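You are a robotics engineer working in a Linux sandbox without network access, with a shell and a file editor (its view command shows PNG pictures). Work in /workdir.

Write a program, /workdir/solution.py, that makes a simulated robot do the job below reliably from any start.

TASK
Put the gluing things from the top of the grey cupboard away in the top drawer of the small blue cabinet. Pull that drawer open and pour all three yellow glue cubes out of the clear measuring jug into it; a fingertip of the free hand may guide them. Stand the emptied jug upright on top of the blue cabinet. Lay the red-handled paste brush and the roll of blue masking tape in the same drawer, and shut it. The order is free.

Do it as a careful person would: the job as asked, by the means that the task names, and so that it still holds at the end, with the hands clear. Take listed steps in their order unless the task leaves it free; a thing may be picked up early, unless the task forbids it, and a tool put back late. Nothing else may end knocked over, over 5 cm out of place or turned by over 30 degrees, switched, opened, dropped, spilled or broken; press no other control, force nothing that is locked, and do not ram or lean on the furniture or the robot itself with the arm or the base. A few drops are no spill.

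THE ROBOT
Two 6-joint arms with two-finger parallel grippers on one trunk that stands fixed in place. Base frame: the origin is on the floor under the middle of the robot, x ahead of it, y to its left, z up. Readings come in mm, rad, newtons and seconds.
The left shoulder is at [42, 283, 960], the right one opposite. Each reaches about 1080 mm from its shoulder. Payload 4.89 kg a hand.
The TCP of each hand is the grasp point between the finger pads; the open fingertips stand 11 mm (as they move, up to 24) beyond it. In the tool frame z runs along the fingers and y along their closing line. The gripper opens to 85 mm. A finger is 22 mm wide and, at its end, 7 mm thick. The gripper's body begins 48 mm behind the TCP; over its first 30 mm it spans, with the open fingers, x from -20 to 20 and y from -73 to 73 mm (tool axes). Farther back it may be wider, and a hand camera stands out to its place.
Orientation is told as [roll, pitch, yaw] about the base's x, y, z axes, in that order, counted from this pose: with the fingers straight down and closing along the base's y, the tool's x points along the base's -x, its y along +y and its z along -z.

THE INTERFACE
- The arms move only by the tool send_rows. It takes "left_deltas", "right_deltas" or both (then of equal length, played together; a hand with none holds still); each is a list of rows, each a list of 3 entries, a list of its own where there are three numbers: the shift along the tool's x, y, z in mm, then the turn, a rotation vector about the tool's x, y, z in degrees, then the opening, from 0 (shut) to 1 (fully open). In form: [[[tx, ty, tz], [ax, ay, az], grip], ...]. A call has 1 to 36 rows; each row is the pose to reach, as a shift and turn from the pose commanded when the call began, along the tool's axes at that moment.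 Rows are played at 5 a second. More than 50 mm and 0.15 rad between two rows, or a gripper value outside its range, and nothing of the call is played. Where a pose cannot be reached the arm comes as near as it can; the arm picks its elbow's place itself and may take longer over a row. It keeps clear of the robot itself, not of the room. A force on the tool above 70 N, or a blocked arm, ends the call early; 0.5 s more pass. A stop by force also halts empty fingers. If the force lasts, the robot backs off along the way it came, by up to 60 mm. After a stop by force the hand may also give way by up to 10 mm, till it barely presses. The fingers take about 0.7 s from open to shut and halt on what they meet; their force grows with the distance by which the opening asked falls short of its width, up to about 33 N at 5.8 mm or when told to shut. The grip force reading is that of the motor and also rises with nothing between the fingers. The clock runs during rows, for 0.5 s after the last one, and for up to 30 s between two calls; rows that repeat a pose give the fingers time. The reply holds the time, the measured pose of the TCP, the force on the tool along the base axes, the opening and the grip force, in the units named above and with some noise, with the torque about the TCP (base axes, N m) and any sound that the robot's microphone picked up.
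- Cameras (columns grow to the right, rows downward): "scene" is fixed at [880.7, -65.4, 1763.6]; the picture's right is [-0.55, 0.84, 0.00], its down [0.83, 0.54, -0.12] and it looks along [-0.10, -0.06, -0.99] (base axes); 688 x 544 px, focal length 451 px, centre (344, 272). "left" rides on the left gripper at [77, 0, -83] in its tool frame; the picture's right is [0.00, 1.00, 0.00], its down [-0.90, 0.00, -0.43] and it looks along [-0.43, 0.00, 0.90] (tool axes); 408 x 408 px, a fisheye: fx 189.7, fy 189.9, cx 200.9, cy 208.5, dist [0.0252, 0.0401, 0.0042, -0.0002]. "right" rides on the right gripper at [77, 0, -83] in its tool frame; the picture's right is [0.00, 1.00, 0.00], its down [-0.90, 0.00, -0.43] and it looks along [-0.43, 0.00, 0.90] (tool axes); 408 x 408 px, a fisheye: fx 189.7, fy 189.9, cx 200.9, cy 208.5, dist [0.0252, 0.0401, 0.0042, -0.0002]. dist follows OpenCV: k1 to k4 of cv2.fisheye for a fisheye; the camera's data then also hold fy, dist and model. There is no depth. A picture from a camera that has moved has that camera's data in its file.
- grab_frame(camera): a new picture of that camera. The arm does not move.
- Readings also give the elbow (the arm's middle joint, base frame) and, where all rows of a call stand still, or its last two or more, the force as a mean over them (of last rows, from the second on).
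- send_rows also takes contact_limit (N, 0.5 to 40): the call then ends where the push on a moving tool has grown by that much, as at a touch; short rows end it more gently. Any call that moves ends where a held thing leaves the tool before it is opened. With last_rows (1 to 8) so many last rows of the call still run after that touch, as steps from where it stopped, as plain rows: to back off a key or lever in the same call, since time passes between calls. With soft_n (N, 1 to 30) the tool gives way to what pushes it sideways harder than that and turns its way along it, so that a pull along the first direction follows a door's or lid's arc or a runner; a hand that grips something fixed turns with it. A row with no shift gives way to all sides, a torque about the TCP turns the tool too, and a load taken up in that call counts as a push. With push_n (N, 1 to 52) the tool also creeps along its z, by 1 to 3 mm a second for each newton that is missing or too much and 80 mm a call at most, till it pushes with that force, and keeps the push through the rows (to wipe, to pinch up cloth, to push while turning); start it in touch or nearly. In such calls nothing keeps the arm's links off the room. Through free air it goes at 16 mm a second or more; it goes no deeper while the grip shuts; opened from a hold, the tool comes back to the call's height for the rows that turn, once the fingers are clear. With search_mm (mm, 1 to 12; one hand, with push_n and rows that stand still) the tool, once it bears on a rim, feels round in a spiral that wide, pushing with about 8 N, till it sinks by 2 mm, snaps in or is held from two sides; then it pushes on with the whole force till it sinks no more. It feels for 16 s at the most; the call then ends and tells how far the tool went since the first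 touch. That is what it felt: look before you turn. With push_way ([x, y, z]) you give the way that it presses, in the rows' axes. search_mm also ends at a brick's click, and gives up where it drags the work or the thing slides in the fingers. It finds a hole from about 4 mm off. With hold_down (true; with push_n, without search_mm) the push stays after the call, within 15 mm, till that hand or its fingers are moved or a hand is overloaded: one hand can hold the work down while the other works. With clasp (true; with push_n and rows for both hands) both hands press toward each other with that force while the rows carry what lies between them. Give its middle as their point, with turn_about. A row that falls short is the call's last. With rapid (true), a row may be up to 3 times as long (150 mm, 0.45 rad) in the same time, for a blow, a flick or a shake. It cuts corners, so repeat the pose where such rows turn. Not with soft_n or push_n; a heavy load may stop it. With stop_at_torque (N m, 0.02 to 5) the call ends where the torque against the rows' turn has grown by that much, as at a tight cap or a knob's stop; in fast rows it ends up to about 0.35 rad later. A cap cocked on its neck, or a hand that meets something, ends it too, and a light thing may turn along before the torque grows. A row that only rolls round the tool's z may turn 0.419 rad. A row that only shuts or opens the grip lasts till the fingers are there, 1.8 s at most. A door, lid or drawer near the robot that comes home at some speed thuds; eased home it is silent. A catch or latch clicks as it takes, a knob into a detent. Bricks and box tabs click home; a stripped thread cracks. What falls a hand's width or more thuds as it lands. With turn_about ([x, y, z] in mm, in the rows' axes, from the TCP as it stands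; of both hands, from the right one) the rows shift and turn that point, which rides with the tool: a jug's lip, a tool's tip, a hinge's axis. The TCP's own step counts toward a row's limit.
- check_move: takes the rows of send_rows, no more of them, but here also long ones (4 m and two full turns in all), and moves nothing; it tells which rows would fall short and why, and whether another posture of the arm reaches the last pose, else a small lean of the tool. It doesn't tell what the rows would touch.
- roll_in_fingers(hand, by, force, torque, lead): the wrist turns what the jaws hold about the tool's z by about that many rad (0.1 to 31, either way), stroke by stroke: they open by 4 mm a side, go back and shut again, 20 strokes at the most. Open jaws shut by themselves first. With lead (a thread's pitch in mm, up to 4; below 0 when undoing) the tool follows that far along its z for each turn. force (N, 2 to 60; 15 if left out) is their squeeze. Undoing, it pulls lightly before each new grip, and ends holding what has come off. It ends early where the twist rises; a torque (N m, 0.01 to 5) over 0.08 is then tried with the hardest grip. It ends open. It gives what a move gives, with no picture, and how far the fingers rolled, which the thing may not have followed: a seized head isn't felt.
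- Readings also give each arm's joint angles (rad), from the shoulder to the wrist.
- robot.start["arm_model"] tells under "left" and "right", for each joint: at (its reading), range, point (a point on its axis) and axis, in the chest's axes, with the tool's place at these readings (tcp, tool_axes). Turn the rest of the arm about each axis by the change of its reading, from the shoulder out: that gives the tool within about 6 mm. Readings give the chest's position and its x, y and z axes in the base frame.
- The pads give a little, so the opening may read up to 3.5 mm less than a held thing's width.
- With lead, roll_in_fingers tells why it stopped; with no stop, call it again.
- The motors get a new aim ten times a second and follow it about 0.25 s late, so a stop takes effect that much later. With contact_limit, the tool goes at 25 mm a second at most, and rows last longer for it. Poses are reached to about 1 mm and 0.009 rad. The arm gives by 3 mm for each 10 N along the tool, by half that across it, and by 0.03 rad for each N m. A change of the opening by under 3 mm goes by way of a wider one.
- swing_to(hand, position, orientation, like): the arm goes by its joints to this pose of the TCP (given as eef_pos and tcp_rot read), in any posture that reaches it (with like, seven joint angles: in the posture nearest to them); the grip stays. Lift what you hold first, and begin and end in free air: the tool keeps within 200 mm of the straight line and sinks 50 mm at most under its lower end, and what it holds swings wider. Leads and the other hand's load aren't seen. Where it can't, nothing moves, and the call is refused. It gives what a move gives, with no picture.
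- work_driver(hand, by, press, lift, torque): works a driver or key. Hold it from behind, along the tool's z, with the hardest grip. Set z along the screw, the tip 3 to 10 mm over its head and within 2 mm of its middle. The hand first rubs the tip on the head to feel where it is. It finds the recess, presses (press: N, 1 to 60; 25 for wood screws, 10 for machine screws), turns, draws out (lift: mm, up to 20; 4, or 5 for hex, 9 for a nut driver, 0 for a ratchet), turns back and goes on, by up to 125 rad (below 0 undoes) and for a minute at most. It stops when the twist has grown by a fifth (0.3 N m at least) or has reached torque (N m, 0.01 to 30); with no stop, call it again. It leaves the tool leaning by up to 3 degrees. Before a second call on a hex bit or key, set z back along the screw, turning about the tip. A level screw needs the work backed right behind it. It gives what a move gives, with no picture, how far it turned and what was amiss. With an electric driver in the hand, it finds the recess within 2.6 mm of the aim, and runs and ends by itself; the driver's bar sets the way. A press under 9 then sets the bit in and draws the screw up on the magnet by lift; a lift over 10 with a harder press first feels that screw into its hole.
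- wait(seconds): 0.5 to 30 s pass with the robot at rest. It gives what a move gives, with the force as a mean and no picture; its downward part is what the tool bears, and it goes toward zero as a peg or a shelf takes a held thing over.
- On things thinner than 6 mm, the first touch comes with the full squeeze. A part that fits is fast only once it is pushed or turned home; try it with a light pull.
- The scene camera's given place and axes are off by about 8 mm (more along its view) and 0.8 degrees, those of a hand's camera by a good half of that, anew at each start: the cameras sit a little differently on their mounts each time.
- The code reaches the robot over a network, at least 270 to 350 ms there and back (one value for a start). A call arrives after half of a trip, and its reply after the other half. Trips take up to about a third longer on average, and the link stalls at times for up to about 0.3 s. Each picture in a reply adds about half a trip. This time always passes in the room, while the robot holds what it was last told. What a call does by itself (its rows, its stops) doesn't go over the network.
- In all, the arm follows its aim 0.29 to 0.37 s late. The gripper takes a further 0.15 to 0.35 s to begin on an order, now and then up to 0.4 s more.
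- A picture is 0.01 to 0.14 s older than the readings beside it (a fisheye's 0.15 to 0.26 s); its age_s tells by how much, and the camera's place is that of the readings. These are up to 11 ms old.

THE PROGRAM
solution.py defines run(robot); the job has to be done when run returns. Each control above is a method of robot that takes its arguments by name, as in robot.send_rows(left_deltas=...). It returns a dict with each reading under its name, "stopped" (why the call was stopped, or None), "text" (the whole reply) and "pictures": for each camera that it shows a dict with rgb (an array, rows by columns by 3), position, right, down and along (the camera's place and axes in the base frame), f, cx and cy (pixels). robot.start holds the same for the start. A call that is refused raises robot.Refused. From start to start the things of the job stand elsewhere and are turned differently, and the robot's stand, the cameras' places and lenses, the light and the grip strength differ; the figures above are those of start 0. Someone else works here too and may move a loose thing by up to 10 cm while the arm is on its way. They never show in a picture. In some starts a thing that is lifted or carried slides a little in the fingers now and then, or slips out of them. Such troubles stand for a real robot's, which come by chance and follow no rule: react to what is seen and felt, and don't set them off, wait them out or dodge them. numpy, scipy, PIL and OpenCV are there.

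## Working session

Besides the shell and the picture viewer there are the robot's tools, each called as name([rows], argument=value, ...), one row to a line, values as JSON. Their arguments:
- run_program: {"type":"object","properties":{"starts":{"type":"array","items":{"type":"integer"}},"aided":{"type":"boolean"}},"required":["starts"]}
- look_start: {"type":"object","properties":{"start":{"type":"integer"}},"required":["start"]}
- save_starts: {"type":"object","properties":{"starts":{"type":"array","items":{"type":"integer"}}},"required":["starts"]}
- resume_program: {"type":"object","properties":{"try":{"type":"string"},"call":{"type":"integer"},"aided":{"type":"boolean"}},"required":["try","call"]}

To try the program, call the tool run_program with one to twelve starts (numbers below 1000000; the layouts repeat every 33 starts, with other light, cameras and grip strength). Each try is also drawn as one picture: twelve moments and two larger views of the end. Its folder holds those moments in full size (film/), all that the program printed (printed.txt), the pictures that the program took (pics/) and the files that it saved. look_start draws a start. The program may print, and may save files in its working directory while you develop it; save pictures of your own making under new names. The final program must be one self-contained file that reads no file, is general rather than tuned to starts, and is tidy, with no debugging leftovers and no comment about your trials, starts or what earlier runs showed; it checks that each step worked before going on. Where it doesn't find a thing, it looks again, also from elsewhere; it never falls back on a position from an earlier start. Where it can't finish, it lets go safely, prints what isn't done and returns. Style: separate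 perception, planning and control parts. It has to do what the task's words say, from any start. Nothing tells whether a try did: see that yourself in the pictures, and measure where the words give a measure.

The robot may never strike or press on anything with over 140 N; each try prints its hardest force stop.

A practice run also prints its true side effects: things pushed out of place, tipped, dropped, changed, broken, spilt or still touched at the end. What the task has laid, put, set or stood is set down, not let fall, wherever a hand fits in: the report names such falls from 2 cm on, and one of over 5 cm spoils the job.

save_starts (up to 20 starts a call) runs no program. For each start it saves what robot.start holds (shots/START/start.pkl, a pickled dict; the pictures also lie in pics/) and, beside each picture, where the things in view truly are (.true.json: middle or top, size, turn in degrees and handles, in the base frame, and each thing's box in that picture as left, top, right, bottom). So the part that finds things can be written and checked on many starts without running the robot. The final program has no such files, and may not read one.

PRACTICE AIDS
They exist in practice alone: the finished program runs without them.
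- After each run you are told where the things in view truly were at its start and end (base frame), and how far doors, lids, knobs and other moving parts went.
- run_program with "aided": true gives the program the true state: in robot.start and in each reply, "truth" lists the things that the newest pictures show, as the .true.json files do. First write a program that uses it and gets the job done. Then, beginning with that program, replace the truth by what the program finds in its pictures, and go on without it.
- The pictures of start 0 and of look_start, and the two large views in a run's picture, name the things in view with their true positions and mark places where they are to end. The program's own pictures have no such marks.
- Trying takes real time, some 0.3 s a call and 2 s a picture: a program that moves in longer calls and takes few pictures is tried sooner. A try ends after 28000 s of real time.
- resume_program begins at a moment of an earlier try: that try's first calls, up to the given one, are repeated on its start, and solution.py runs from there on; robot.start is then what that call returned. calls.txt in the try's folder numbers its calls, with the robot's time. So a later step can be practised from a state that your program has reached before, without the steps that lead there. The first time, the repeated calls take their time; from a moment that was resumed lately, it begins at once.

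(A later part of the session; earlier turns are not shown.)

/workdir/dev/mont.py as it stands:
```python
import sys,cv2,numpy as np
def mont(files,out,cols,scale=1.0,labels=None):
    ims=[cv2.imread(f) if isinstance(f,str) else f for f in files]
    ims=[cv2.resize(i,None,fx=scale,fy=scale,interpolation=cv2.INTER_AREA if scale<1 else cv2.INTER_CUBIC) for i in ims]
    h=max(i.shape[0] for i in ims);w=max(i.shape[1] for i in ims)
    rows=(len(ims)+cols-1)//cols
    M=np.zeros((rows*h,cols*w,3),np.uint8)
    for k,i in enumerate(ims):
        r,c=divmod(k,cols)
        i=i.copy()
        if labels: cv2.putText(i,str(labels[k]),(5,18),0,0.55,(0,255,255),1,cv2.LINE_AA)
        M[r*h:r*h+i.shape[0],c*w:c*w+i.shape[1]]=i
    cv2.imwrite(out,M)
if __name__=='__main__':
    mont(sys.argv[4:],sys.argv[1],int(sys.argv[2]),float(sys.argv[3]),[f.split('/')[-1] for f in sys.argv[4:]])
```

View /workdir/dev/m2.png

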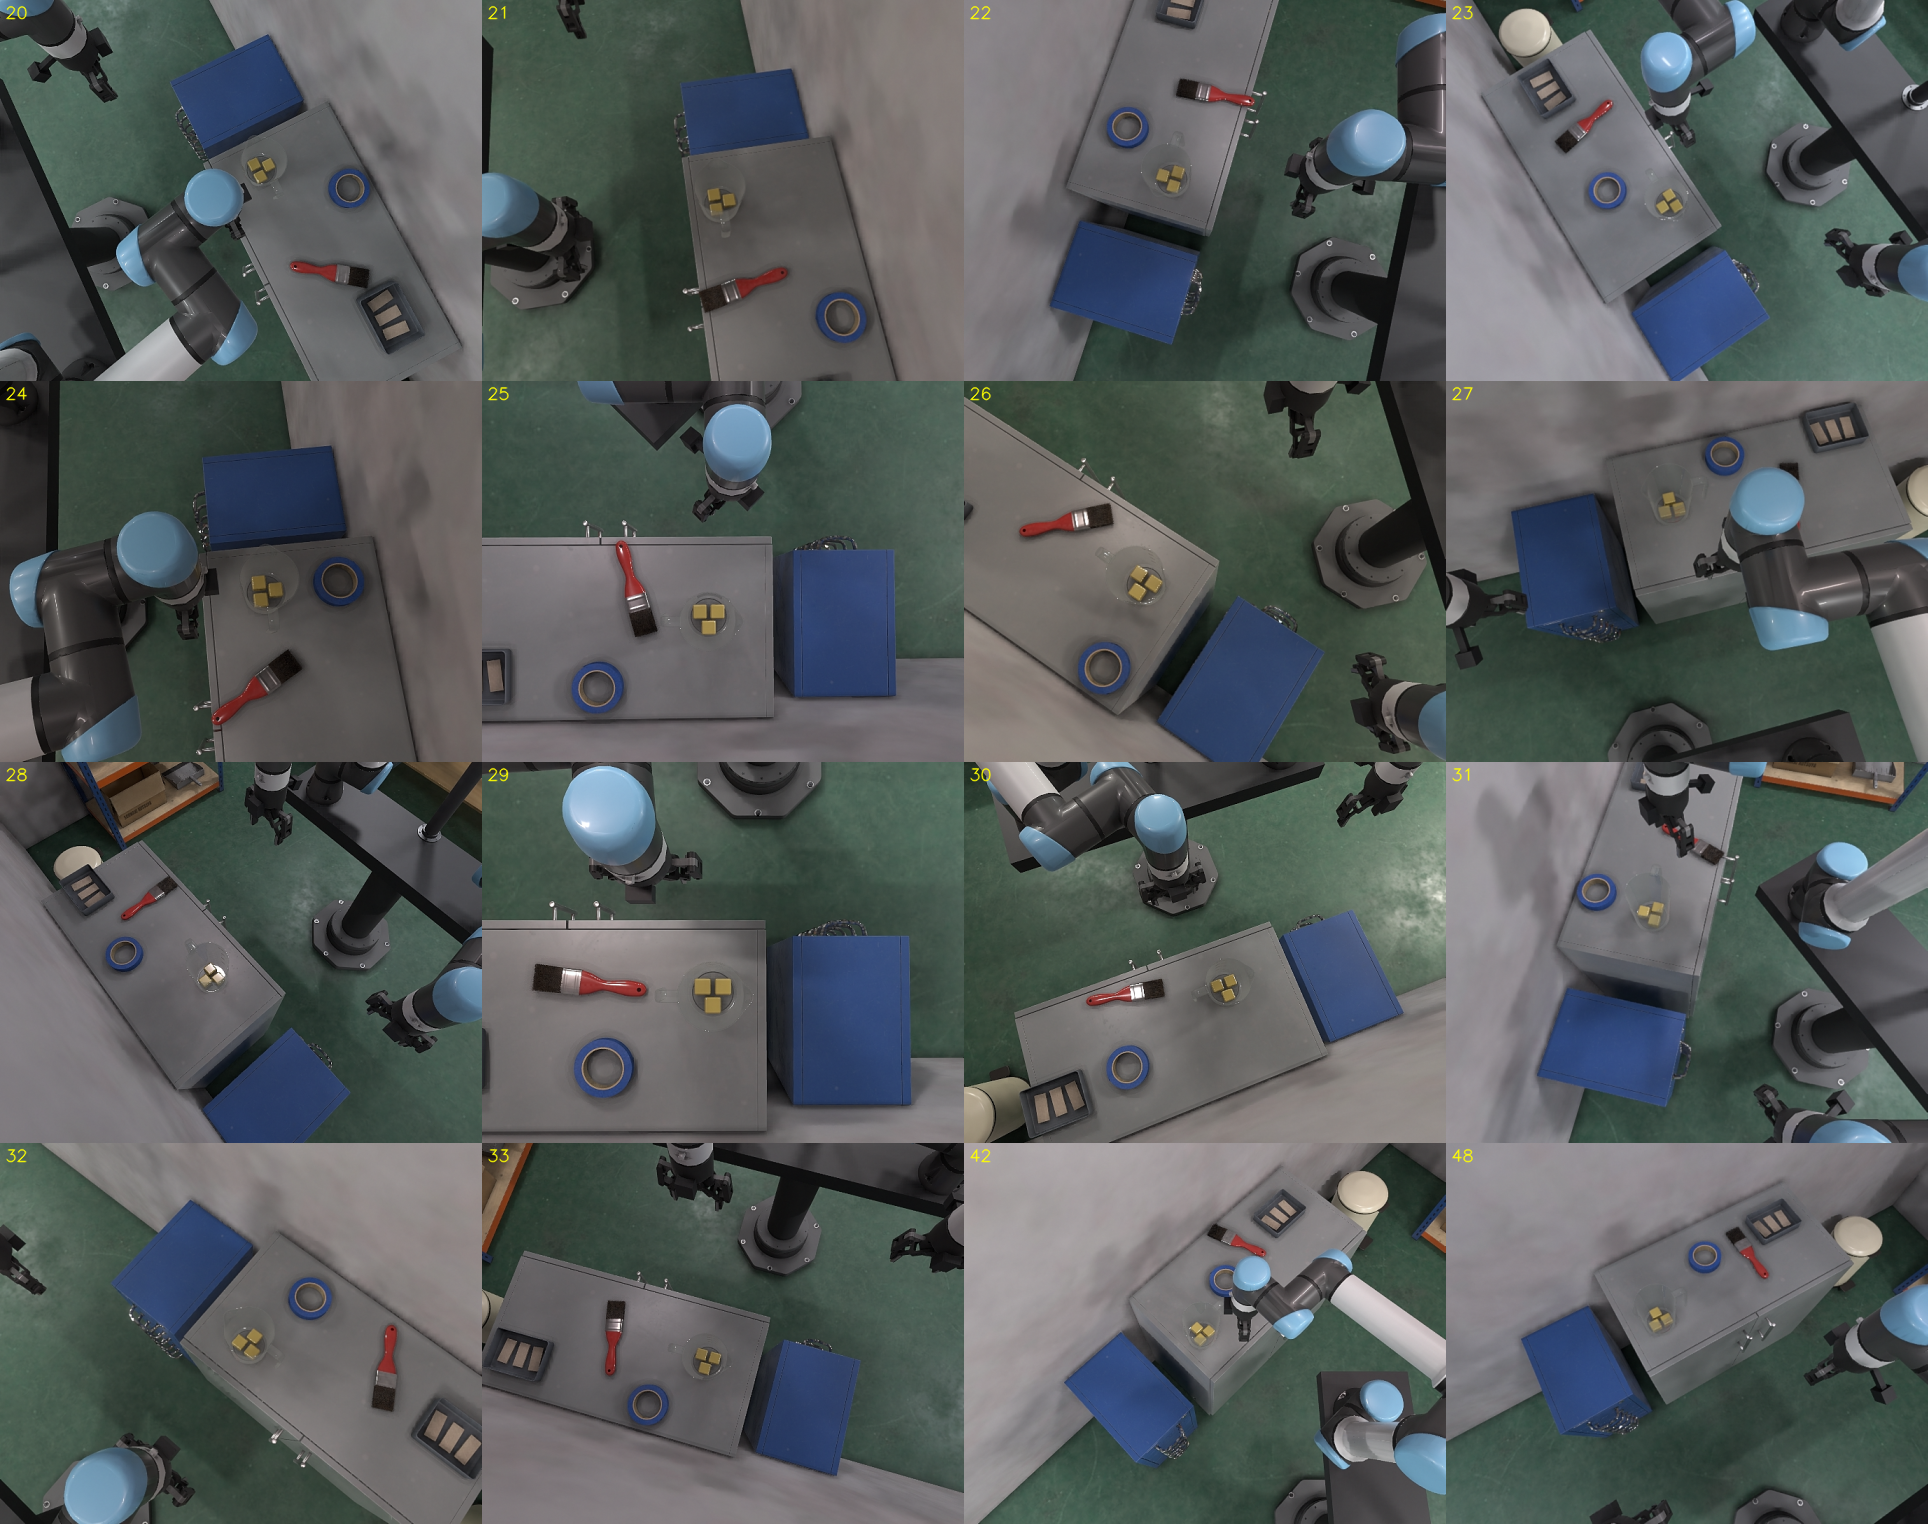

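```bash
cd /workdir; mkdir -p src; cat > dev/base0.py <<'E'
import math, pickle
import numpy as np, cv2
from scipy.spatial.transform import Rotation as Rot
UP=np.array([0,0,1.0]); DOWN_AXES=np.diag([-1.0,1,-1])
def unit(v):
    v=np.asarray(v,float); return v/np.linalg.norm(v)
def rot(axis,deg): return Rot.from_rotvec(unit(axis)*math.radians(deg)).as_matrix()
def axes(z,y):
    z=unit(z); y=unit(np.asarray(y,float)-np.dot(y,z)*z); return np.column_stack([np.cross(y,z),y,z])
class R:
    def __init__(s,robot):
        s.r=robot; s.last=robot.start; s.grip={h:min(1,robot.start[h+'_grip_width']/85) for h in('left','right')}; s.n=0
    def pose(s,h):
        return np.array(s.last[h+'_eef_pos'],float), Rot.from_euler('xyz',s.last[h+'_tcp_rot']).as_matrix()@DOWN_AXES
    def path(s,h,poses,grip=None,**kw):
        if grip is not None: s.grip[h]=grip
        while poses:
            part,poses=poses[:36],poses[36:]
            p0,R0=s.pose(h)
            rows=[[list(map(float,R0.T@(p-p0))),list(map(float,np.degrees(Rot.from_matrix(R0.T@Rm).as_rotvec()))),s.grip[h]] for p,Rm in part]
            s.last=s.r.send_rows(**{h+'_deltas':rows},**kw)
            if s.last['stopped']: print('STOP',s.last['stopped']); break
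        return s.last
    def move(s,h,p,Rm=None,step=35,turn=6,grip=None,**kw):
        p0,R0=s.pose(h); p=np.array(p,float); Rm=R0 if Rm is None else Rm
        rv=Rot.from_matrix(Rm@R0.T).as_rotvec()
        n=max(1,math.ceil(np.linalg.norm(p-p0)/step),math.ceil(np.degrees(np.linalg.norm(rv))/turn))
        s.path(h,[(p0+(p-p0)*k/n,Rot.from_rotvec(rv*k/n).as_matrix()@R0) for k in range(1,n+1)],grip,**kw)
        q,Q=s.pose(h)
        print(h,'t',s.last['t'],'at',q.round(1),'err',(q-p).round(1),round(np.degrees(Rot.from_matrix(Q@Rm.T).magnitude()),1),'F',s.last[h+'_contact_force'],'T',s.last[h+'_wrist_torque'],'w',s.last[h+'_grip_width'],s.last[h+'_gripper_force'],'q',np.round(s.last[h+'_joint angles'],2),list(s.last['pictures']))
        return s.last
    def set_grip(s,h,g):
        p,Q=s.pose(h); return s.move(h,p,Q,grip=g)
    def snap(s,cam,name):
        r=s.r.grab_frame(camera=cam); p=r['pictures'][cam]
        pickle.dump((p,{k:v for k,v in s.last.items() if k!='pictures'}),open(f'{name}.pkl','wb')); cv2.imwrite(f'{name}.png',p['rgb'][:,:,::-1]); return p
E
cat dev/base0.py > solution.py; cat >> solution.py <<'E'
def run(robot):
    import os
    print(os.getcwd(), os.listdir('.'))
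    r=R(robot)
    # left: look at the drawer handles from the front
    out=r.move('left',[500,220,800],axes([0.5,0,-0.87],[0,1,0]))
    print(out['text']); print(out.keys())
    r.snap('left','a0')
    r.move('left',[580,220,640],axes([0.64,0,-0.77],[0,1,0])); r.snap('left','a1')
    r.move('left',[600,330,640],axes([0.3,-0.5,-0.77],[0.5,1,0])); r.snap('left','a2')
    r.move('left',[580,330,900],axes([0,0,-1],[0,1,0]))
    r.move('right',[850,-200,1040],axes([0,0,-1],[0,1,0])); r.snap('right','b0')
    r.move('right',[854,-300,960],axes([0,0.7,-0.7],[-1,0,0])); r.snap('right','b1')
    r.move('right',[854,-310,910],axes([0,0.87,-0.5],[-1,0,0])); r.snap('right','b2')
    r.move('right',[750,-300,1000],axes([0,0,-1],[0,1,0]))
    r.move('right',[720,-200,900],axes([0.8,0,-0.6],[0,1,0])); r.snap('right','b3')
    r.snap('scene','s1')
E
```

```text
(no output)
```

run_program(starts=[0], aided=true)

```text
start 0: the program ran to its end; ended at 32 s after 17 calls; force stops 0; side effects: none; picture: runs/003_start0/film.png
truly, at the start (base frame, mm): top drawer middle [813.0, 220.0, 537.0], slid to 0.0 (shut 0.0, open 315.0); measuring jug middle [854.0, -165.0, 872.0], turned -90.0 degrees; jelly glue cube middle [842.0, -130.0, 816.0], turned 90.0 degrees; jelly glue cube middle [842.0, -170.0, 816.0], turned 90.0 degrees; jelly glue cube middle [878.0, -150.0, 816.0], turned 90.0 degrees; drawer cabinet top top [895.0, 220.0, 620.0], turned -90.0 degrees; paste brush middle [860.0, -438.0, 808.0], turned -167.0 degrees; masking tape middle [1019.0, -277.0, 812.0], turned 149.0 degrees
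truly, at the end (base frame, mm): top drawer middle [813.0, 220.0, 537.0], slid to 0.0 (shut 0.0, open 315.0); measuring jug middle [854.0, -165.0, 872.0], turned -90.0 degrees; jelly glue cube middle [842.0, -130.0, 816.0], turned 90.0 degrees; jelly glue cube middle [842.0, -170.0, 816.0], turned 90.0 degrees; jelly glue cube middle [878.0, -150.0, 816.0], turned 90.0 degrees; drawer cabinet top top [895.0, 220.0, 620.0], turned -90.0 degrees; paste brush middle [860.0, -438.0, 808.0], turned -167.0 degrees; masking tape middle [1019.0, -277.0, 812.0], turned 149.0 degrees
truly, parts that move: top drawer slides from 0 (shut) to 315 (open) mm: 0 at the start, 0 to 0 on the way, 0 at the end; second drawer slides from 0 (shut) to 315 (open) mm: 0 at the start, 0 to 0 on the way, 0 at the end; third drawer slides from 0 (shut) to 315 (open) mm: 0 at the start, 0 to 0 on the way, 0 at the end
t: 2.9
left_eef_pos: [499.2, 221.0, 800.8]
left_tcp_rot: [0.0, -0.524, 0.002]
left_contact_force: [0.6, -1.0, -0.3]
left_wrist_torque: [0.01, 0.01, 0.01]
left_grip_width: 85.0
left_gripper_force: 0.1
left_joint angles: [0.194, 0.44, 0.0, 2.491, 3.445, 1.667, 0.169]
left_elbow: [239.6, 378.5, 1346.3]
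right_eef_pos: [528.1, -188.3, 1045.6]
right_tcp_rot: [0.0, 0.0, 0.0]
right_contact_force: [0.2, 0.7, -0.3]
right_wrist_torque: [0.01, 0.02, 0.01]
right_grip_width: 85.1
right_gripper_force: 0.0
right_joint angles: [0.201, 0.058, 0.0, 1.761, 1.82, 1.571, 0.201]
right_elbow: [83.1, -408.1, 1387.5]
left joints allow a turn about the tool's z of: [3.142, -2.793]
chest position: [0.2, 0.1, 959.9]
chest axes: [[1.0, 0.0, -0.0001], [0.0, 1.0, 0.0], [0.0001, 0.0, 1.0]]
dict_keys(['stopped', 'text', 't', 'left_eef_pos', 'left_tcp_rot', 'left_contact_force', 'left_wrist_torque', 'left_grip_width', 'left_gripper_force', 'left_joint angles', 'left_elbow', 'right_eef_pos', 'right_tcp_rot', 'right_contact_force', 'right_wrist_torque', 'right_grip_width', 'right_gripper_force', 'right_joint angles', 'right_elbow', "left joints allow a turn about the tool's z of", 'chest position', 'chest axes', 'truth', 'pictures'])
left t 5.9 at [578.2 218.6 639.4] err [-1.8 -1.4 -0.6] 0.4 F [0.3, -0.4, 0.1] T [0.01, -0.01, 0.01] w 85.0 0.0 q [0.18 1.11 0.   2.2  3.98 1.68 0.13] []
left t 8.9 at [600.7 329.5 640.2] err [ 0.7 -0.5  0.2] 0.5 F [0.4, 0.7, -0.4] T [-0.01, 0.01, -0.04] w 85.0 0.0 q [-0.37  0.94  0.    2.19  3.27  0.93 -0.88] []
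left t 12.4 at [581.5 327.4 899.4] err [ 1.5 -2.6 -0.6] 0.4 F [0.1, -0.1, -0.1] T [-0.01, 0.03, 0.0] w 85.0 0.1 q [-0.08  0.23  0.    1.97  2.2   1.58 -0.08] []
right t 15.5 at [ 849.7 -200.1 1039.9] err [-0.3 -0.1 -0.1] 0.1 F [0.9, 0.6, -0.1] T [0.02, 0.05, 0.0] w 85.1 0.0 q [0.11 0.85 0.   0.61 1.46 1.57 0.11] []
right t 20.5 at [ 855.1 -300.3  959.9] err [ 1.1 -0.3 -0.1] 0.2 F [-0.1, -0.1, -0.9] T [0.02, 0.06, -0.01] w 85.1 0.0 q [-0.23  0.81  0.    1.02  1.6   0.81 -1.89] []
right t 22.8 at [ 854.4 -309.7  910.6] err [0.4 0.3 0.6] 0.3 F [0.7, -0.5, -0.2] T [0.04, -0.03, 0.01] w 85.1 0.0 q [-0.29  0.91  0.    1.04  1.49  0.59 -2.11] []
right t 28.1 at [ 749.6 -301.1 1000.4] err [-0.4 -1.1  0.4] 0.3 F [-0.4, -0.2, -0.5] T [0.01, -0.01, 0.04] w 85.1 0.0 q [-0.02  0.51  0.    1.29  1.8   1.57 -0.03] []
right t 31.1 at [ 720.  -199.5  901.8] err [0.  0.5 1.8] 0.3 F [-0.1, 0.6, 0.0] T [0.01, 0.01, -0.05] w 85.1 0.0 q [0.18 0.61 0.   2.02 3.55 1.71 0.11] []
```

```bash
cd /workdir; ls -R runs/003_start0 | head -60; head -3 runs/003_start0/printed.txt; cat runs/003_start0/calls.txt | cut -c1-150 | head -20; d=runs/003_start0; python3 dev/mont.py dev/m.png 3 1.6 $d/a0.png $d/a1.png $d/a2.png $d/b0.png $d/b1.png $d/b3.png
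```

```text
runs/003_start0:
a0.pkl
a0.png
a1.pkl
a1.png
a2.pkl
a2.png
b0.pkl
b0.png
b1.pkl
b1.png
b2.pkl
b2.png
b3.pkl
b3.png
calls.txt
film
film.png
pics
printed.txt
s1.pkl
s1.png
solution.py

runs/003_start0/film:
00_0s.png
01_6s.png
02_6s.png
03_13s.png
04_13s.png
05_21s.png
06_21s.png
07_28s.png
08_28s.png
09_32s.png
10_32s.png
11_32s.png

runs/003_start0/pics:
000_left.json
000_left.png
000_right.json
000_right.png
000_scene.json
000_scene.png
002_left.json
002_left.png
005_left.json
005_left.png
007_left.json
007_left.png
011_right.json
011_right.png
014_right.json
014_right.png
016_right.json
016_right.png
020_right.json
020_right.png
021_scene.json
/workdir/runs/003_start0 ['.link', 'solution.py', 'printed.txt', 'pics']
left t 2.9 at [499.2 221.  800.8] err [-0.8  1.   0.8] 0.2 F [0.6, -1.0, -0.3] T [0.01, 0.01, 0.01] w 85.0 0.1 q [0.19 0.44 0.   2.49 3.44 1.67 0.17] []
t: 2.9
1 2.9 s send_rows
2 3.3 s grab_frame
3 5.9 s send_rows
4 6.2 s grab_frame
5 8.9 s send_rows
6 9.2 s grab_frame
7 12.4 s send_rows
8 15.5 s send_rows
9 15.9 s grab_frame
10 20.5 s send_rows
11 20.9 s grab_frame
12 22.8 s send_rows
13 23.2 s grab_frame
14 28.1 s send_rows
15 31.1 s send_rows
16 31.5 s grab_frame
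17 32.1 s grab_frame
```

View /workdir/dev/m.png

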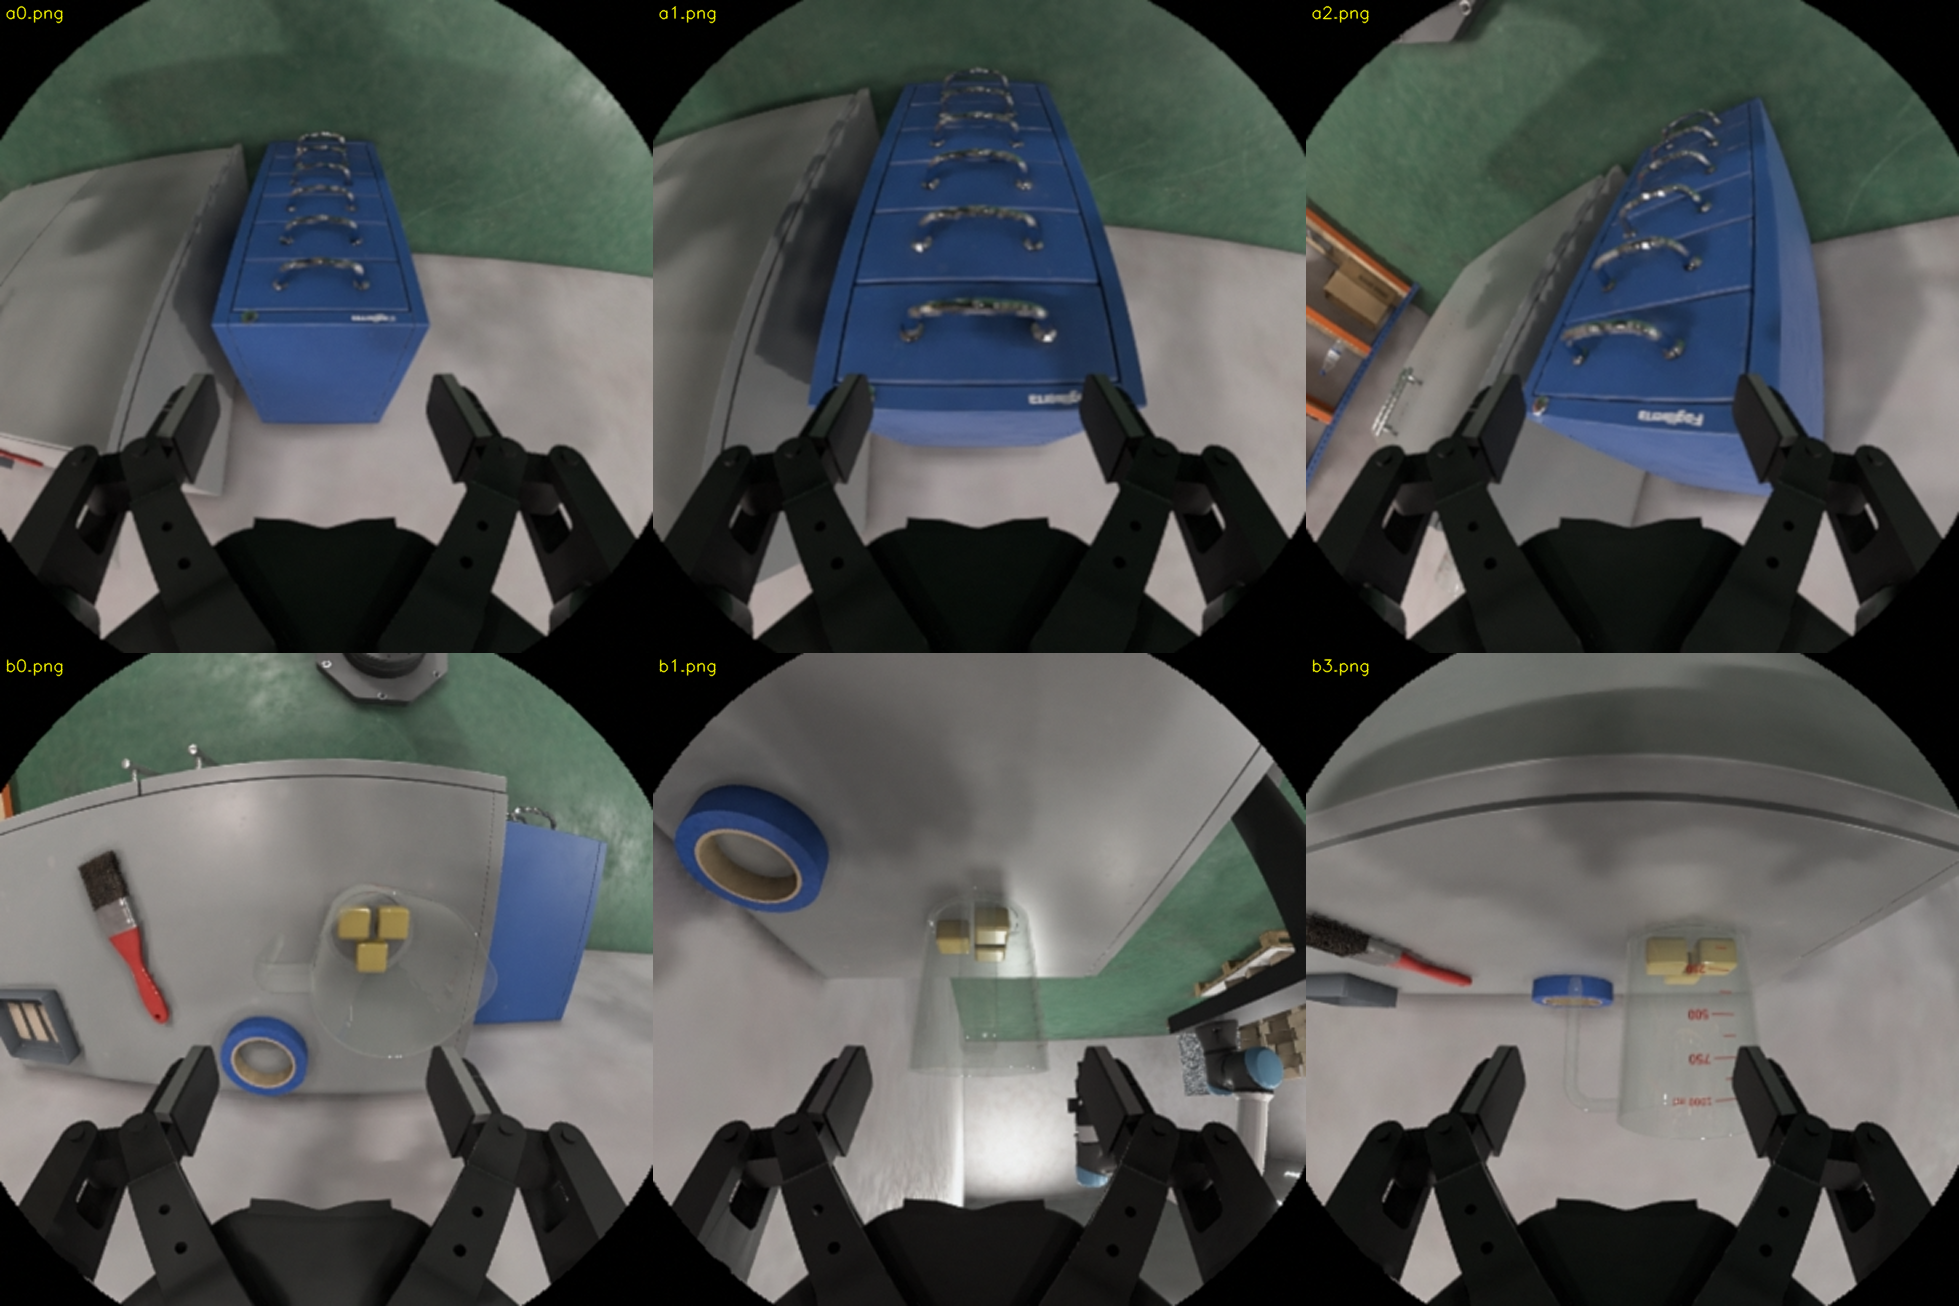

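```bash
cd /workdir; cat > dev/cam.py <<'E'
import numpy as np, cv2, pickle, json
class Cam:
    def __init__(s,p):
        s.rgb=np.asarray(p['rgb']); s.o=np.array(p['position'],float)
        s.A=np.array([p['right'],p['down'],p['along']],float); s.f=p['f']; s.fy=p.get('fy',p['f']); s.cx=p['cx']; s.cy=p['cy']
        s.k=np.array(p['dist']) if p.get('model')=='fisheye' else None
    def proj(s,P):
        c=(np.asarray(P,float)-s.o)@s.A.T
        if s.k is None: return np.stack([s.cx+s.f*c[...,0]/c[...,2],s.cy+s.fy*c[...,1]/c[...,2]],-1)
        r=np.hypot(c[...,0],c[...,1])+1e-9; t=np.arctan2(r,c[...,2]); t2=t*t
        d=t*(1+t2*(s.k[0]+t2*(s.k[1]+t2*(s.k[2]+t2*s.k[3]))))/r
        return np.stack([s.cx+s.f*d*c[...,0],s.cy+s.fy*d*c[...,1]],-1)
    def ray(s,uv):
        uv=np.asarray(uv,float); x=(uv[...,0]-s.cx)/s.f; y=(uv[...,1]-s.cy)/s.fy
        if s.k is None: return np.stack([x,y,np.ones_like(x)],-1)@s.A
        d=np.hypot(x,y)+1e-9; t=d.copy()
        for _ in range(20):
            t2=t*t; t=d/(1+t2*(s.k[0]+t2*(s.k[1]+t2*(s.k[2]+t2*s.k[3]))))
        return np.stack([np.sin(t)*x/d,np.sin(t)*y/d,np.cos(t)],-1)@s.A
    def hit(s,uv,z,ax=2):
        r=s.ray(uv); return s.o+r*((z-s.o[ax])/r[...,ax])[...,None]
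def load(f):
    if f.endswith('.pkl'): return Cam(pickle.load(open(f,'rb'))[0])
    p=json.load(open(f.replace('.png','.json'))); p['rgb']=cv2.imread(f)[:,:,::-1]; return Cam(p)
def plane(c,o,a,b,ra,rb,res=0.3,grid=20,gain=1,enh=False):
    A=np.arange(ra[0],ra[1],res);B=np.arange(rb[0],rb[1],res)
    P=np.array(o,float)+A[None,:,None]*np.array(a,float)+B[:,None,None]*np.array(b,float)
    uv=c.proj(P).astype(np.float32)
    im=cv2.remap(np.ascontiguousarray(c.rgb[:,:,::-1]),uv[...,0],uv[...,1],cv2.INTER_CUBIC)
    if enh:
        f=im.astype(np.float32); im=np.clip(128+(f-cv2.GaussianBlur(f,(0,0),enh))*gain,0,255).astype(np.uint8)
    else: im=np.clip(im*float(gain),0,255).astype(np.uint8)
    for x in range(int(np.ceil(ra[0]/grid))*grid,int(ra[1]),grid):
        i=int((x-ra[0])/res); im[::6,i]=(0,255,255); cv2.putText(im,str(x),(i+2,im.shape[0]-4),0,0.38,(0,255,255),1)
    for x in range(int(np.ceil(rb[0]/grid))*grid,int(rb[1]),grid):
        i=int((x-rb[0])/res); im[i,::6]=(0,255,255); cv2.putText(im,str(x),(2,i-2),0,0.38,(0,255,255),1)
    return im
E
python3 -c "
import sys; sys.path.insert(0,'dev')
from cam import *; from mont import mont
d='runs/003_start0/'
a=plane(load(d+'b3.pkl'),[854,-150,800],[0,-1,0],[0,0,-1],[-90,130],[-180,20],0.35,20,5,25)
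b=plane(load(d+'b0.pkl'),[854,-150,943],[0,-1,0],[-1,0,0],[-90,130],[-100,100],0.35,20,5,25)
c=plane(load(d+'b1.pkl'),[854,-245,800],[1,0,0],[0,0,-1],[-110,110],[-180,20],0.35,20,5,25)
e=plane(load(d+'a1.pkl'),[707,220,552],[0,-1,0],[-1,0,0],[-110,110],[-80,120],0.35,20,1.5)
f=plane(load(d+'a0.pkl'),[707,220,620],[0,-1,0],[0,0,-1],[-160,160],[-20,280],0.51,20,1.5)
g=plane(load(d+'a2.pkl'),[707,220,552],[0,-1,0],[-1,0,0],[-110,110],[-80,120],0.35,20,1.5)
mont([a,b,c,e,f,g],'dev/m.png',3)
s=load('shots/0/pics/000_scene.png')
print(s.hit([[419,265],[315,427],[128,75],[17,222]],800).round(), s.hit([[431,298],[523,358],[440,494],[347,434]],620).round(), s.hit([[70,166],[130,208],[97,250],[33,204]],850).round(),s.hit([[264,148],[298,169]],700).round())
"
```

```text
[[ 6.840e+02 -1.000e+00  8.000e+02]
 [ 1.088e+03 -1.000e+00  8.000e+02]
 [ 6.760e+02 -7.850e+02  8.000e+02]
 [ 1.084e+03 -7.850e+02  8.000e+02]] [[ 702.   82.  620.]
 [ 703.  353.  620.]
 [1092.  350.  620.]
 [1098.   85.  620.]] [[ 917. -729.  850.]
 [ 921. -570.  850.]
 [1029. -574.  850.]
 [1025. -744.  850.]] [[ 626. -467.  700.]
 [ 624. -367.  700.]]
```

View /workdir/dev/m.png

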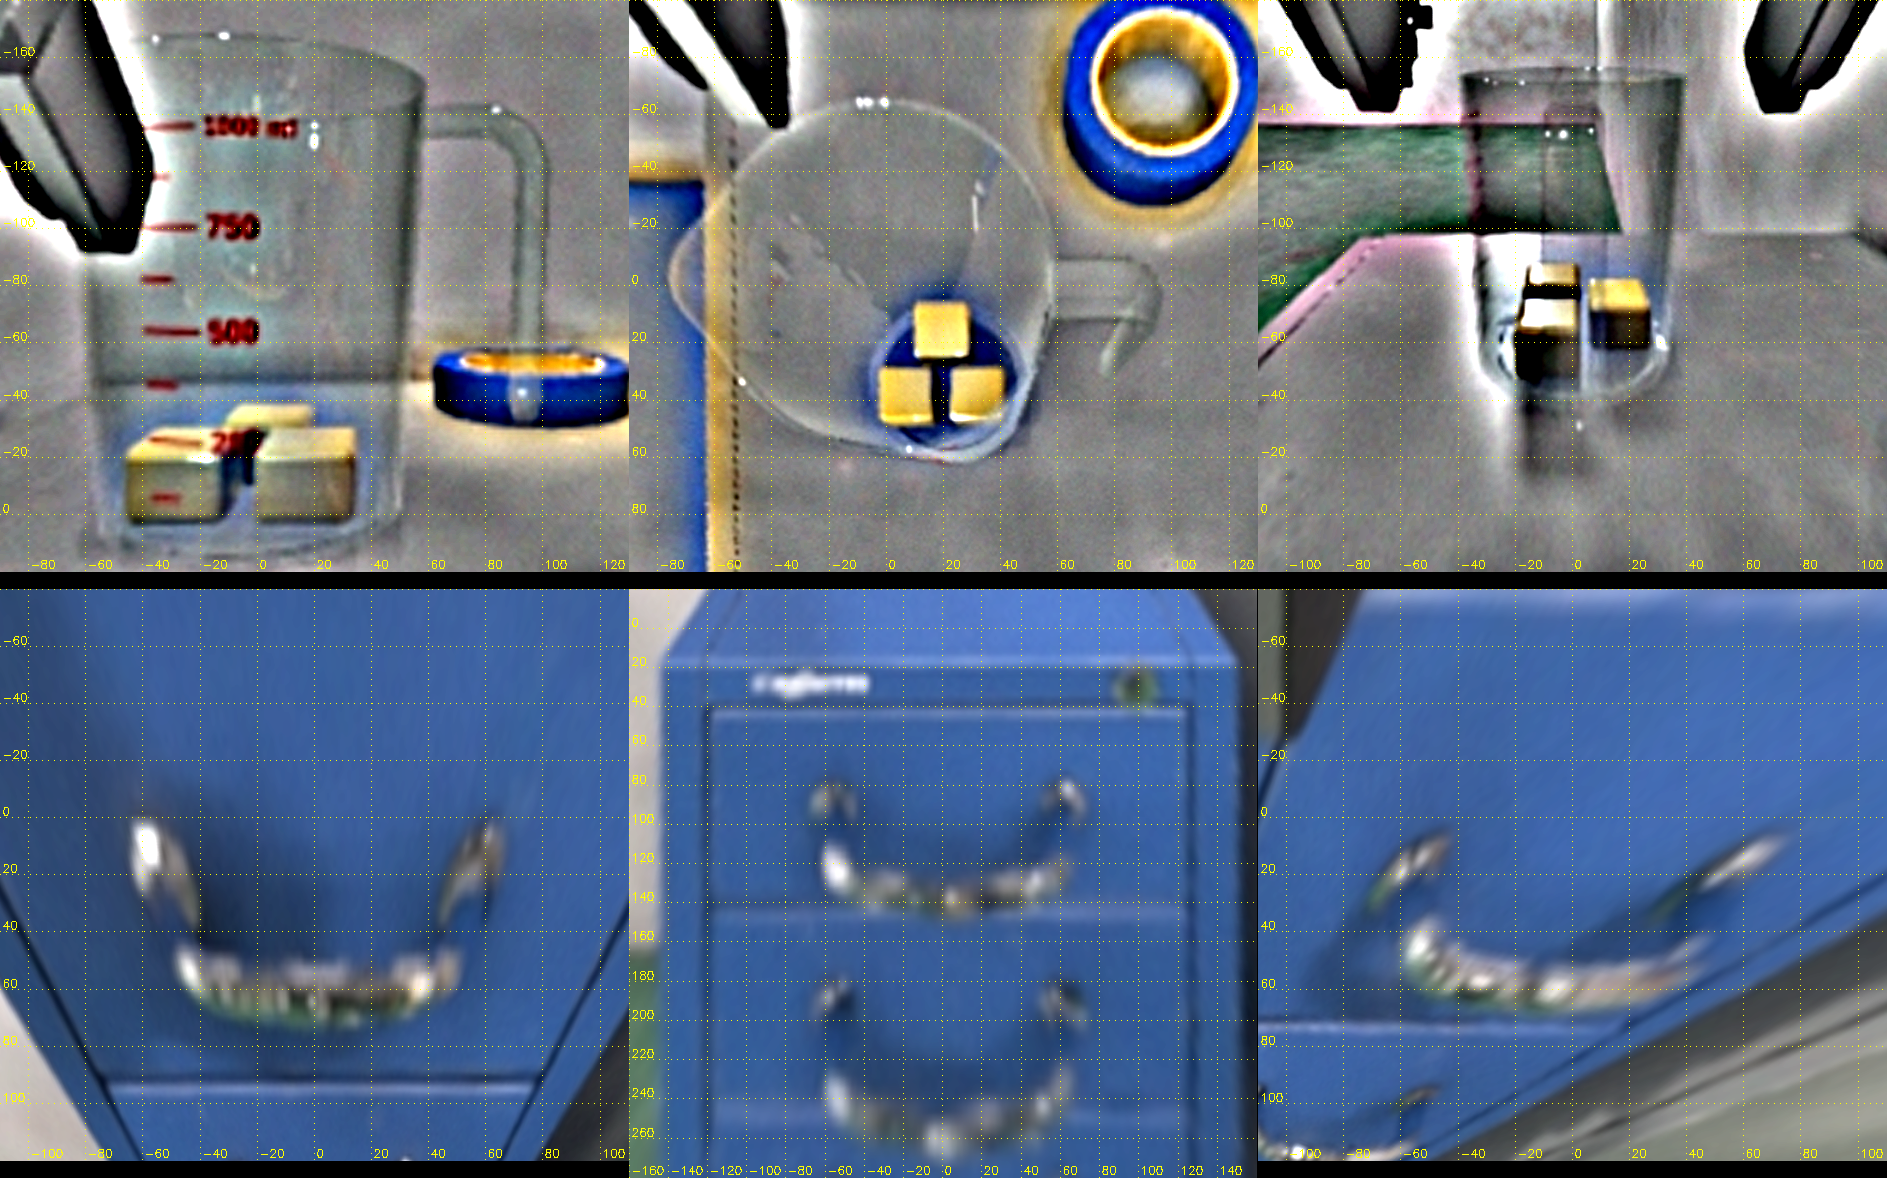

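```bash
cd /workdir; python3 -c "
import sys; sys.path.insert(0,'dev')
from cam import *; from mont import mont
ims=[plane(load(f'shots/{i}/pics/000_scene.png'),[0,0,797],[0,-1,0],[-1,0,0],[-650,650],[-400,200],1.4,50,2.2) for i in (17,9)]
def cab(i):
    T={t['name']:t for t in json.load(open(f'shots/{i}/pics/000_scene.true.json'))['things']}
    return np.array(T['drawer cabinet top']['top']),-np.array(T['top drawer']['axis'])
for i in (19,17):
    c,u=cab(i); c[2]=800
    ims.append(plane(load(f'shots/{i}/pics/000_scene.png'),c,[0,-1,0],[-1,0,0],[-100,1200],[-300,300],1.4,50,1.2))
mont(ims,'dev/m.png',2)
"
```

```text
(no output)
```

View /workdir/dev/m.png

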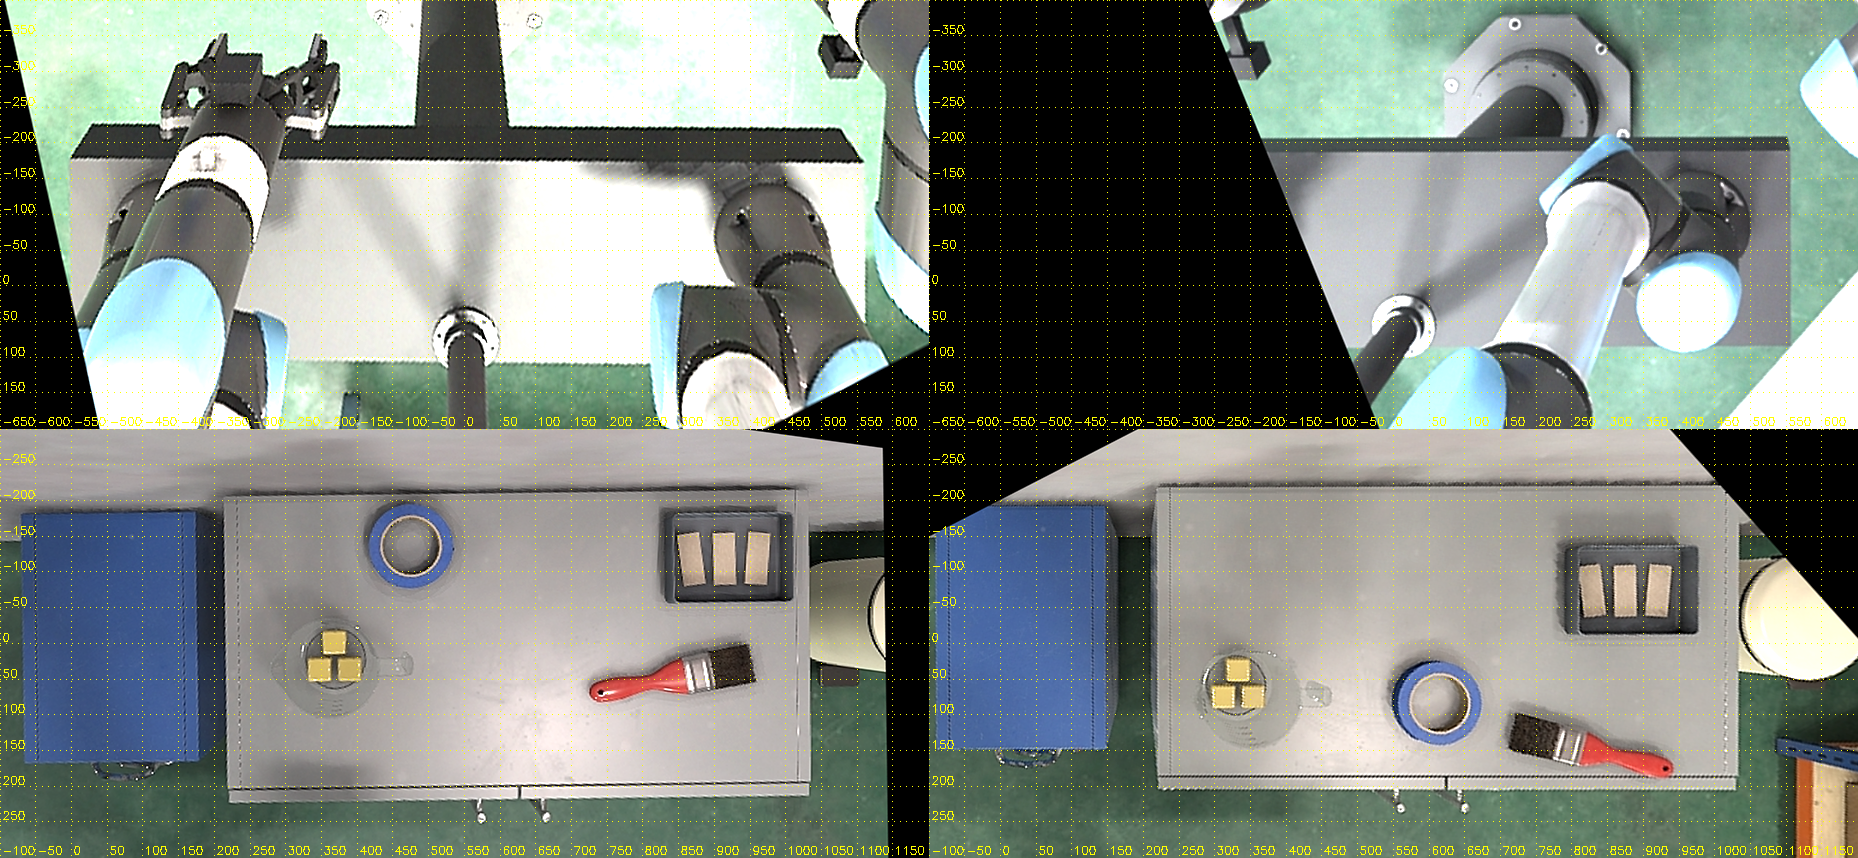

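```bash
cd /workdir; cat dev/base0.py > solution.py; cat >> solution.py <<'E'
def run(robot):
    r=R(robot)
    def H(a): 
        a=math.radians(a); return axes([math.cos(a),0,-math.sin(a)],[math.sin(a),0,math.cos(a)])
    h=np.array([655,220,552.])
    Q=H(55); print(Q)
    r.move('left',h-Q[:,2]*220,Q,grip=0.4); r.snap('left','a0')
    r.move('left',h-Q[:,2]*60,Q); r.snap('left','a1')
    r.move('left',h-Q[:,2]*5,Q,step=10,contact_limit=10); r.snap('left','a2')
    r.set_grip('left',0.0); r.snap('left','a3')
    r.set_grip('left',0.17)
    for k in range(1,8):
        Q=H(min(85,55+5*k))
        r.move('left',h-Q[:,2]*5-[43*k,0,0],Q,step=15)
    r.snap('left','a4')
    r.move('left',h-Q[:,2]*5-[325,0,0],Q,step=15,contact_limit=10)
    p,Q=r.pose('left'); r.move('left',p+[4,0,0],Q)
    r.set_grip('left',0.4)
    r.move('left',p+[4,0,100],Q); r.move('left',[500,220,760],axes([0,0,-1],[0,1,0]),grip=1); r.snap('left','a5')
    r.move('left',[560,220,660],axes([0,0,-1],[0,1,0]),grip=0); r.snap('left','a6')
    r.move('left',[560,220,560]); r.move('left',[560,220,490],step=10,contact_limit=5); r.snap('left','a7')
    r.move('left',[560,220,760],grip=1);r.move('left',[500,450,950]); r.snap('scene','s')
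E
```

```text
(no output)
```

run_program(starts=[0], aided=true)

```text
start 0: the program ran to its end; ended at 52 s after 31 calls; force stops 0; side effects: none; picture: runs/004_start0/film.png
truly, at the start (base frame, mm): top drawer middle [813.0, 220.0, 537.0], slid to 0.0 (shut 0.0, open 315.0); measuring jug middle [854.0, -165.0, 872.0], turned -90.0 degrees; jelly glue cube middle [842.0, -130.0, 816.0], turned 90.0 degrees; jelly glue cube middle [842.0, -170.0, 816.0], turned 90.0 degrees; jelly glue cube middle [878.0, -150.0, 816.0], turned 90.0 degrees; drawer cabinet top top [895.0, 220.0, 620.0], turned -90.0 degrees; paste brush middle [860.0, -438.0, 808.0], turned -167.0 degrees; masking tape middle [1019.0, -277.0, 812.0], turned 149.0 degrees
truly, at the end (base frame, mm): top drawer middle [518.0, 220.0, 537.0], slid to 295.1 (shut 0.0, open 315.0); measuring jug middle [854.0, -165.0, 872.0], turned -90.0 degrees; top drawer inside top [591.0, 220.0, 516.0], turned -90.0 degrees; jelly glue cube middle [842.0, -130.0, 816.0], turned 90.0 degrees; jelly glue cube middle [842.0, -170.0, 816.0], turned 90.0 degrees; jelly glue cube middle [878.0, -150.0, 816.0], turned 90.0 degrees; drawer cabinet top top [895.0, 220.0, 620.0], turned -90.0 degrees; paste brush middle [860.0, -438.0, 808.0], turned -167.0 degrees; masking tape middle [1019.0, -277.0, 812.0], turned 149.0 degrees
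truly, parts that move: top drawer slides from 0 (shut) to 315 (open) mm: 0 at the start, 0 to 307.9 on the way, 295.1 at the end; second drawer slides from 0 (shut) to 315 (open) mm: 0 at the start, 0 to 0 on the way, 0 at the end; third drawer slides from 0 (shut) to 315 (open) mm: 0 at the start, 0 to 0 on the way, 0 at the end; fourth drawer slides from 0 (shut) to 315 (open) mm: 0 at the start, 0 to 0 on the way, 0 at the end; fifth drawer slides from 0 (shut) to 315 (open) mm: 0 at the start, 0 to 0 on the way, 0 at the end; left low cupboard door turns from 0 (shut) to 108 (open) degrees: 0 at the start, 0 to 0 on the way, 0 at the end
.3 F [2.9, 1.5, 2.0] T [0.0, -0.03, 0.01] w 14.9 1.9 q [ 0.18  1.11  0.    2.26  3.62  1.61 -1.4 ] []
left t 23.8 at [438.6 219.7 556.9] err [-0.5 -0.3 -0. ] 0.3 F [3.1, 1.3, 0.2] T [-0.04, -0.01, 0.04] w 14.9 1.2 q [ 0.19  1.09  0.    2.33  3.58  1.6  -1.39] []
left t 25.4 at [396.6 220.5 556.9] err [ 0.   0.5 -0.1] 0.7 F [2.5, -1.9, 2.8] T [0.07, -0.36, -0.07] w 15.5 2.7 q [ 0.2   1.09  0.    2.39  3.58  1.59 -1.38] []
left t 27.1 at [353.5 220.4 557.6] err [-0.1  0.4  0.6] 0.4 F [3.2, -1.0, 5.9] T [-0.02, -0.24, -0.01] w 15.5 1.9 q [ 0.22  1.13  0.    2.47  3.7   1.59 -1.35] []
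STOP stopped in row 2 (left hand): the force on the tool changed by as much as was asked; the commanded pose now lies on the row's line, as far along as the tool got
left t 29.3 at [345.2 220.3 557.7] err [15.6  0.3  0.7] 0.4 F [-1.5, 2.1, -3.8] T [-0.3, -1.11, 0.01] w 14.8 0.8 q [ 0.23  1.15  0.    2.49  3.73  1.59 -1.34] []
left t 30.6 at [350.  220.1 558.2] err [ 0.8 -0.2  0.5] 0.2 F [-3.4, 1.4, 2.8] T [-0.13, -0.83, 0.01] w 14.8 0.7 q [ 0.23  1.13  0.    2.48  3.7   1.59 -1.34] []
left t 32.4 at [349.8 220.5 557.3] err [-0.2  0.4 -0.9] 1.0 F [-1.9, 0.1, -0.2] T [-0.03, -0.11, 0.01] w 33.3 0.1 q [ 0.22  1.13  0.    2.48  3.67  1.59 -1.35] []
left t 34.1 at [348.5 220.8 658.1] err [-0.7  0.5  0.4] 0.4 F [-0.3, -0.3, -0.8] T [-0.01, -0.01, 0.02] w 33.3 0.2 q [ 0.23  0.74  0.    2.61  3.44  1.6  -1.35] []
left t 38.3 at [502.6 218.4 758.5] err [ 2.6 -1.6 -1.5] 0.2 F [0.2, -0.8, -0.6] T [0.02, -0.02, 0.03] w 85.0 0.0 q [0.15 0.44 0.   2.21 2.65 1.57 0.15] []
left t 40.8 at [557.7 220.6 661.2] err [-2.3  0.6  1.2] 0.2 F [0.6, 0.0, 0.3] T [-0.04, -0.03, 0.04] w 0.0 26.2 q [0.13 0.74 0.   2.05 2.8  1.57 0.13] []
left t 43.0 at [560.8 221.6 559.5] err [ 0.8  1.6 -0.5] 0.1 F [-0.3, 0.3, -0.4] T [-0.01, -0.03, 0.01] w 0.0 26.7 q [0.13 1.   0.   1.97 2.98 1.57 0.13] []
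STOP stopped in row 4 (left hand): the force on the tool changed by as much as was asked; the commanded pose now lies on the row's line, as far along as the tool got
left t 45.2 at [561.5 220.1 539.6] err [ 1.5  0.1 49.6] 0.1 F [0.7, 0.2, 0.9] T [0.01, -0.03, 0.01] w 0.0 23.0 q [0.13 1.05 0.   1.95 3.   1.57 0.13] []
left t 48.3 at [558.  219.8 759.9] err [-2.  -0.2 -0.1] 0.2 F [-0.8, 0.3, 0.9] T [-0.02, 0.01, 0.0] w 85.2 0.2 q [0.13 0.51 0.   2.06 2.57 1.57 0.13] []
left t 51.3 at [501.2 447.7 950.9] err [ 1.2 -2.3  0.9] 0.3 F [0.3, 0.9, 0.2] T [0.0, 0.0, -0.01] w 85.2 0.1 q [-0.37 -0.05  0.    2.13  2.08  1.57 -0.37] []
```

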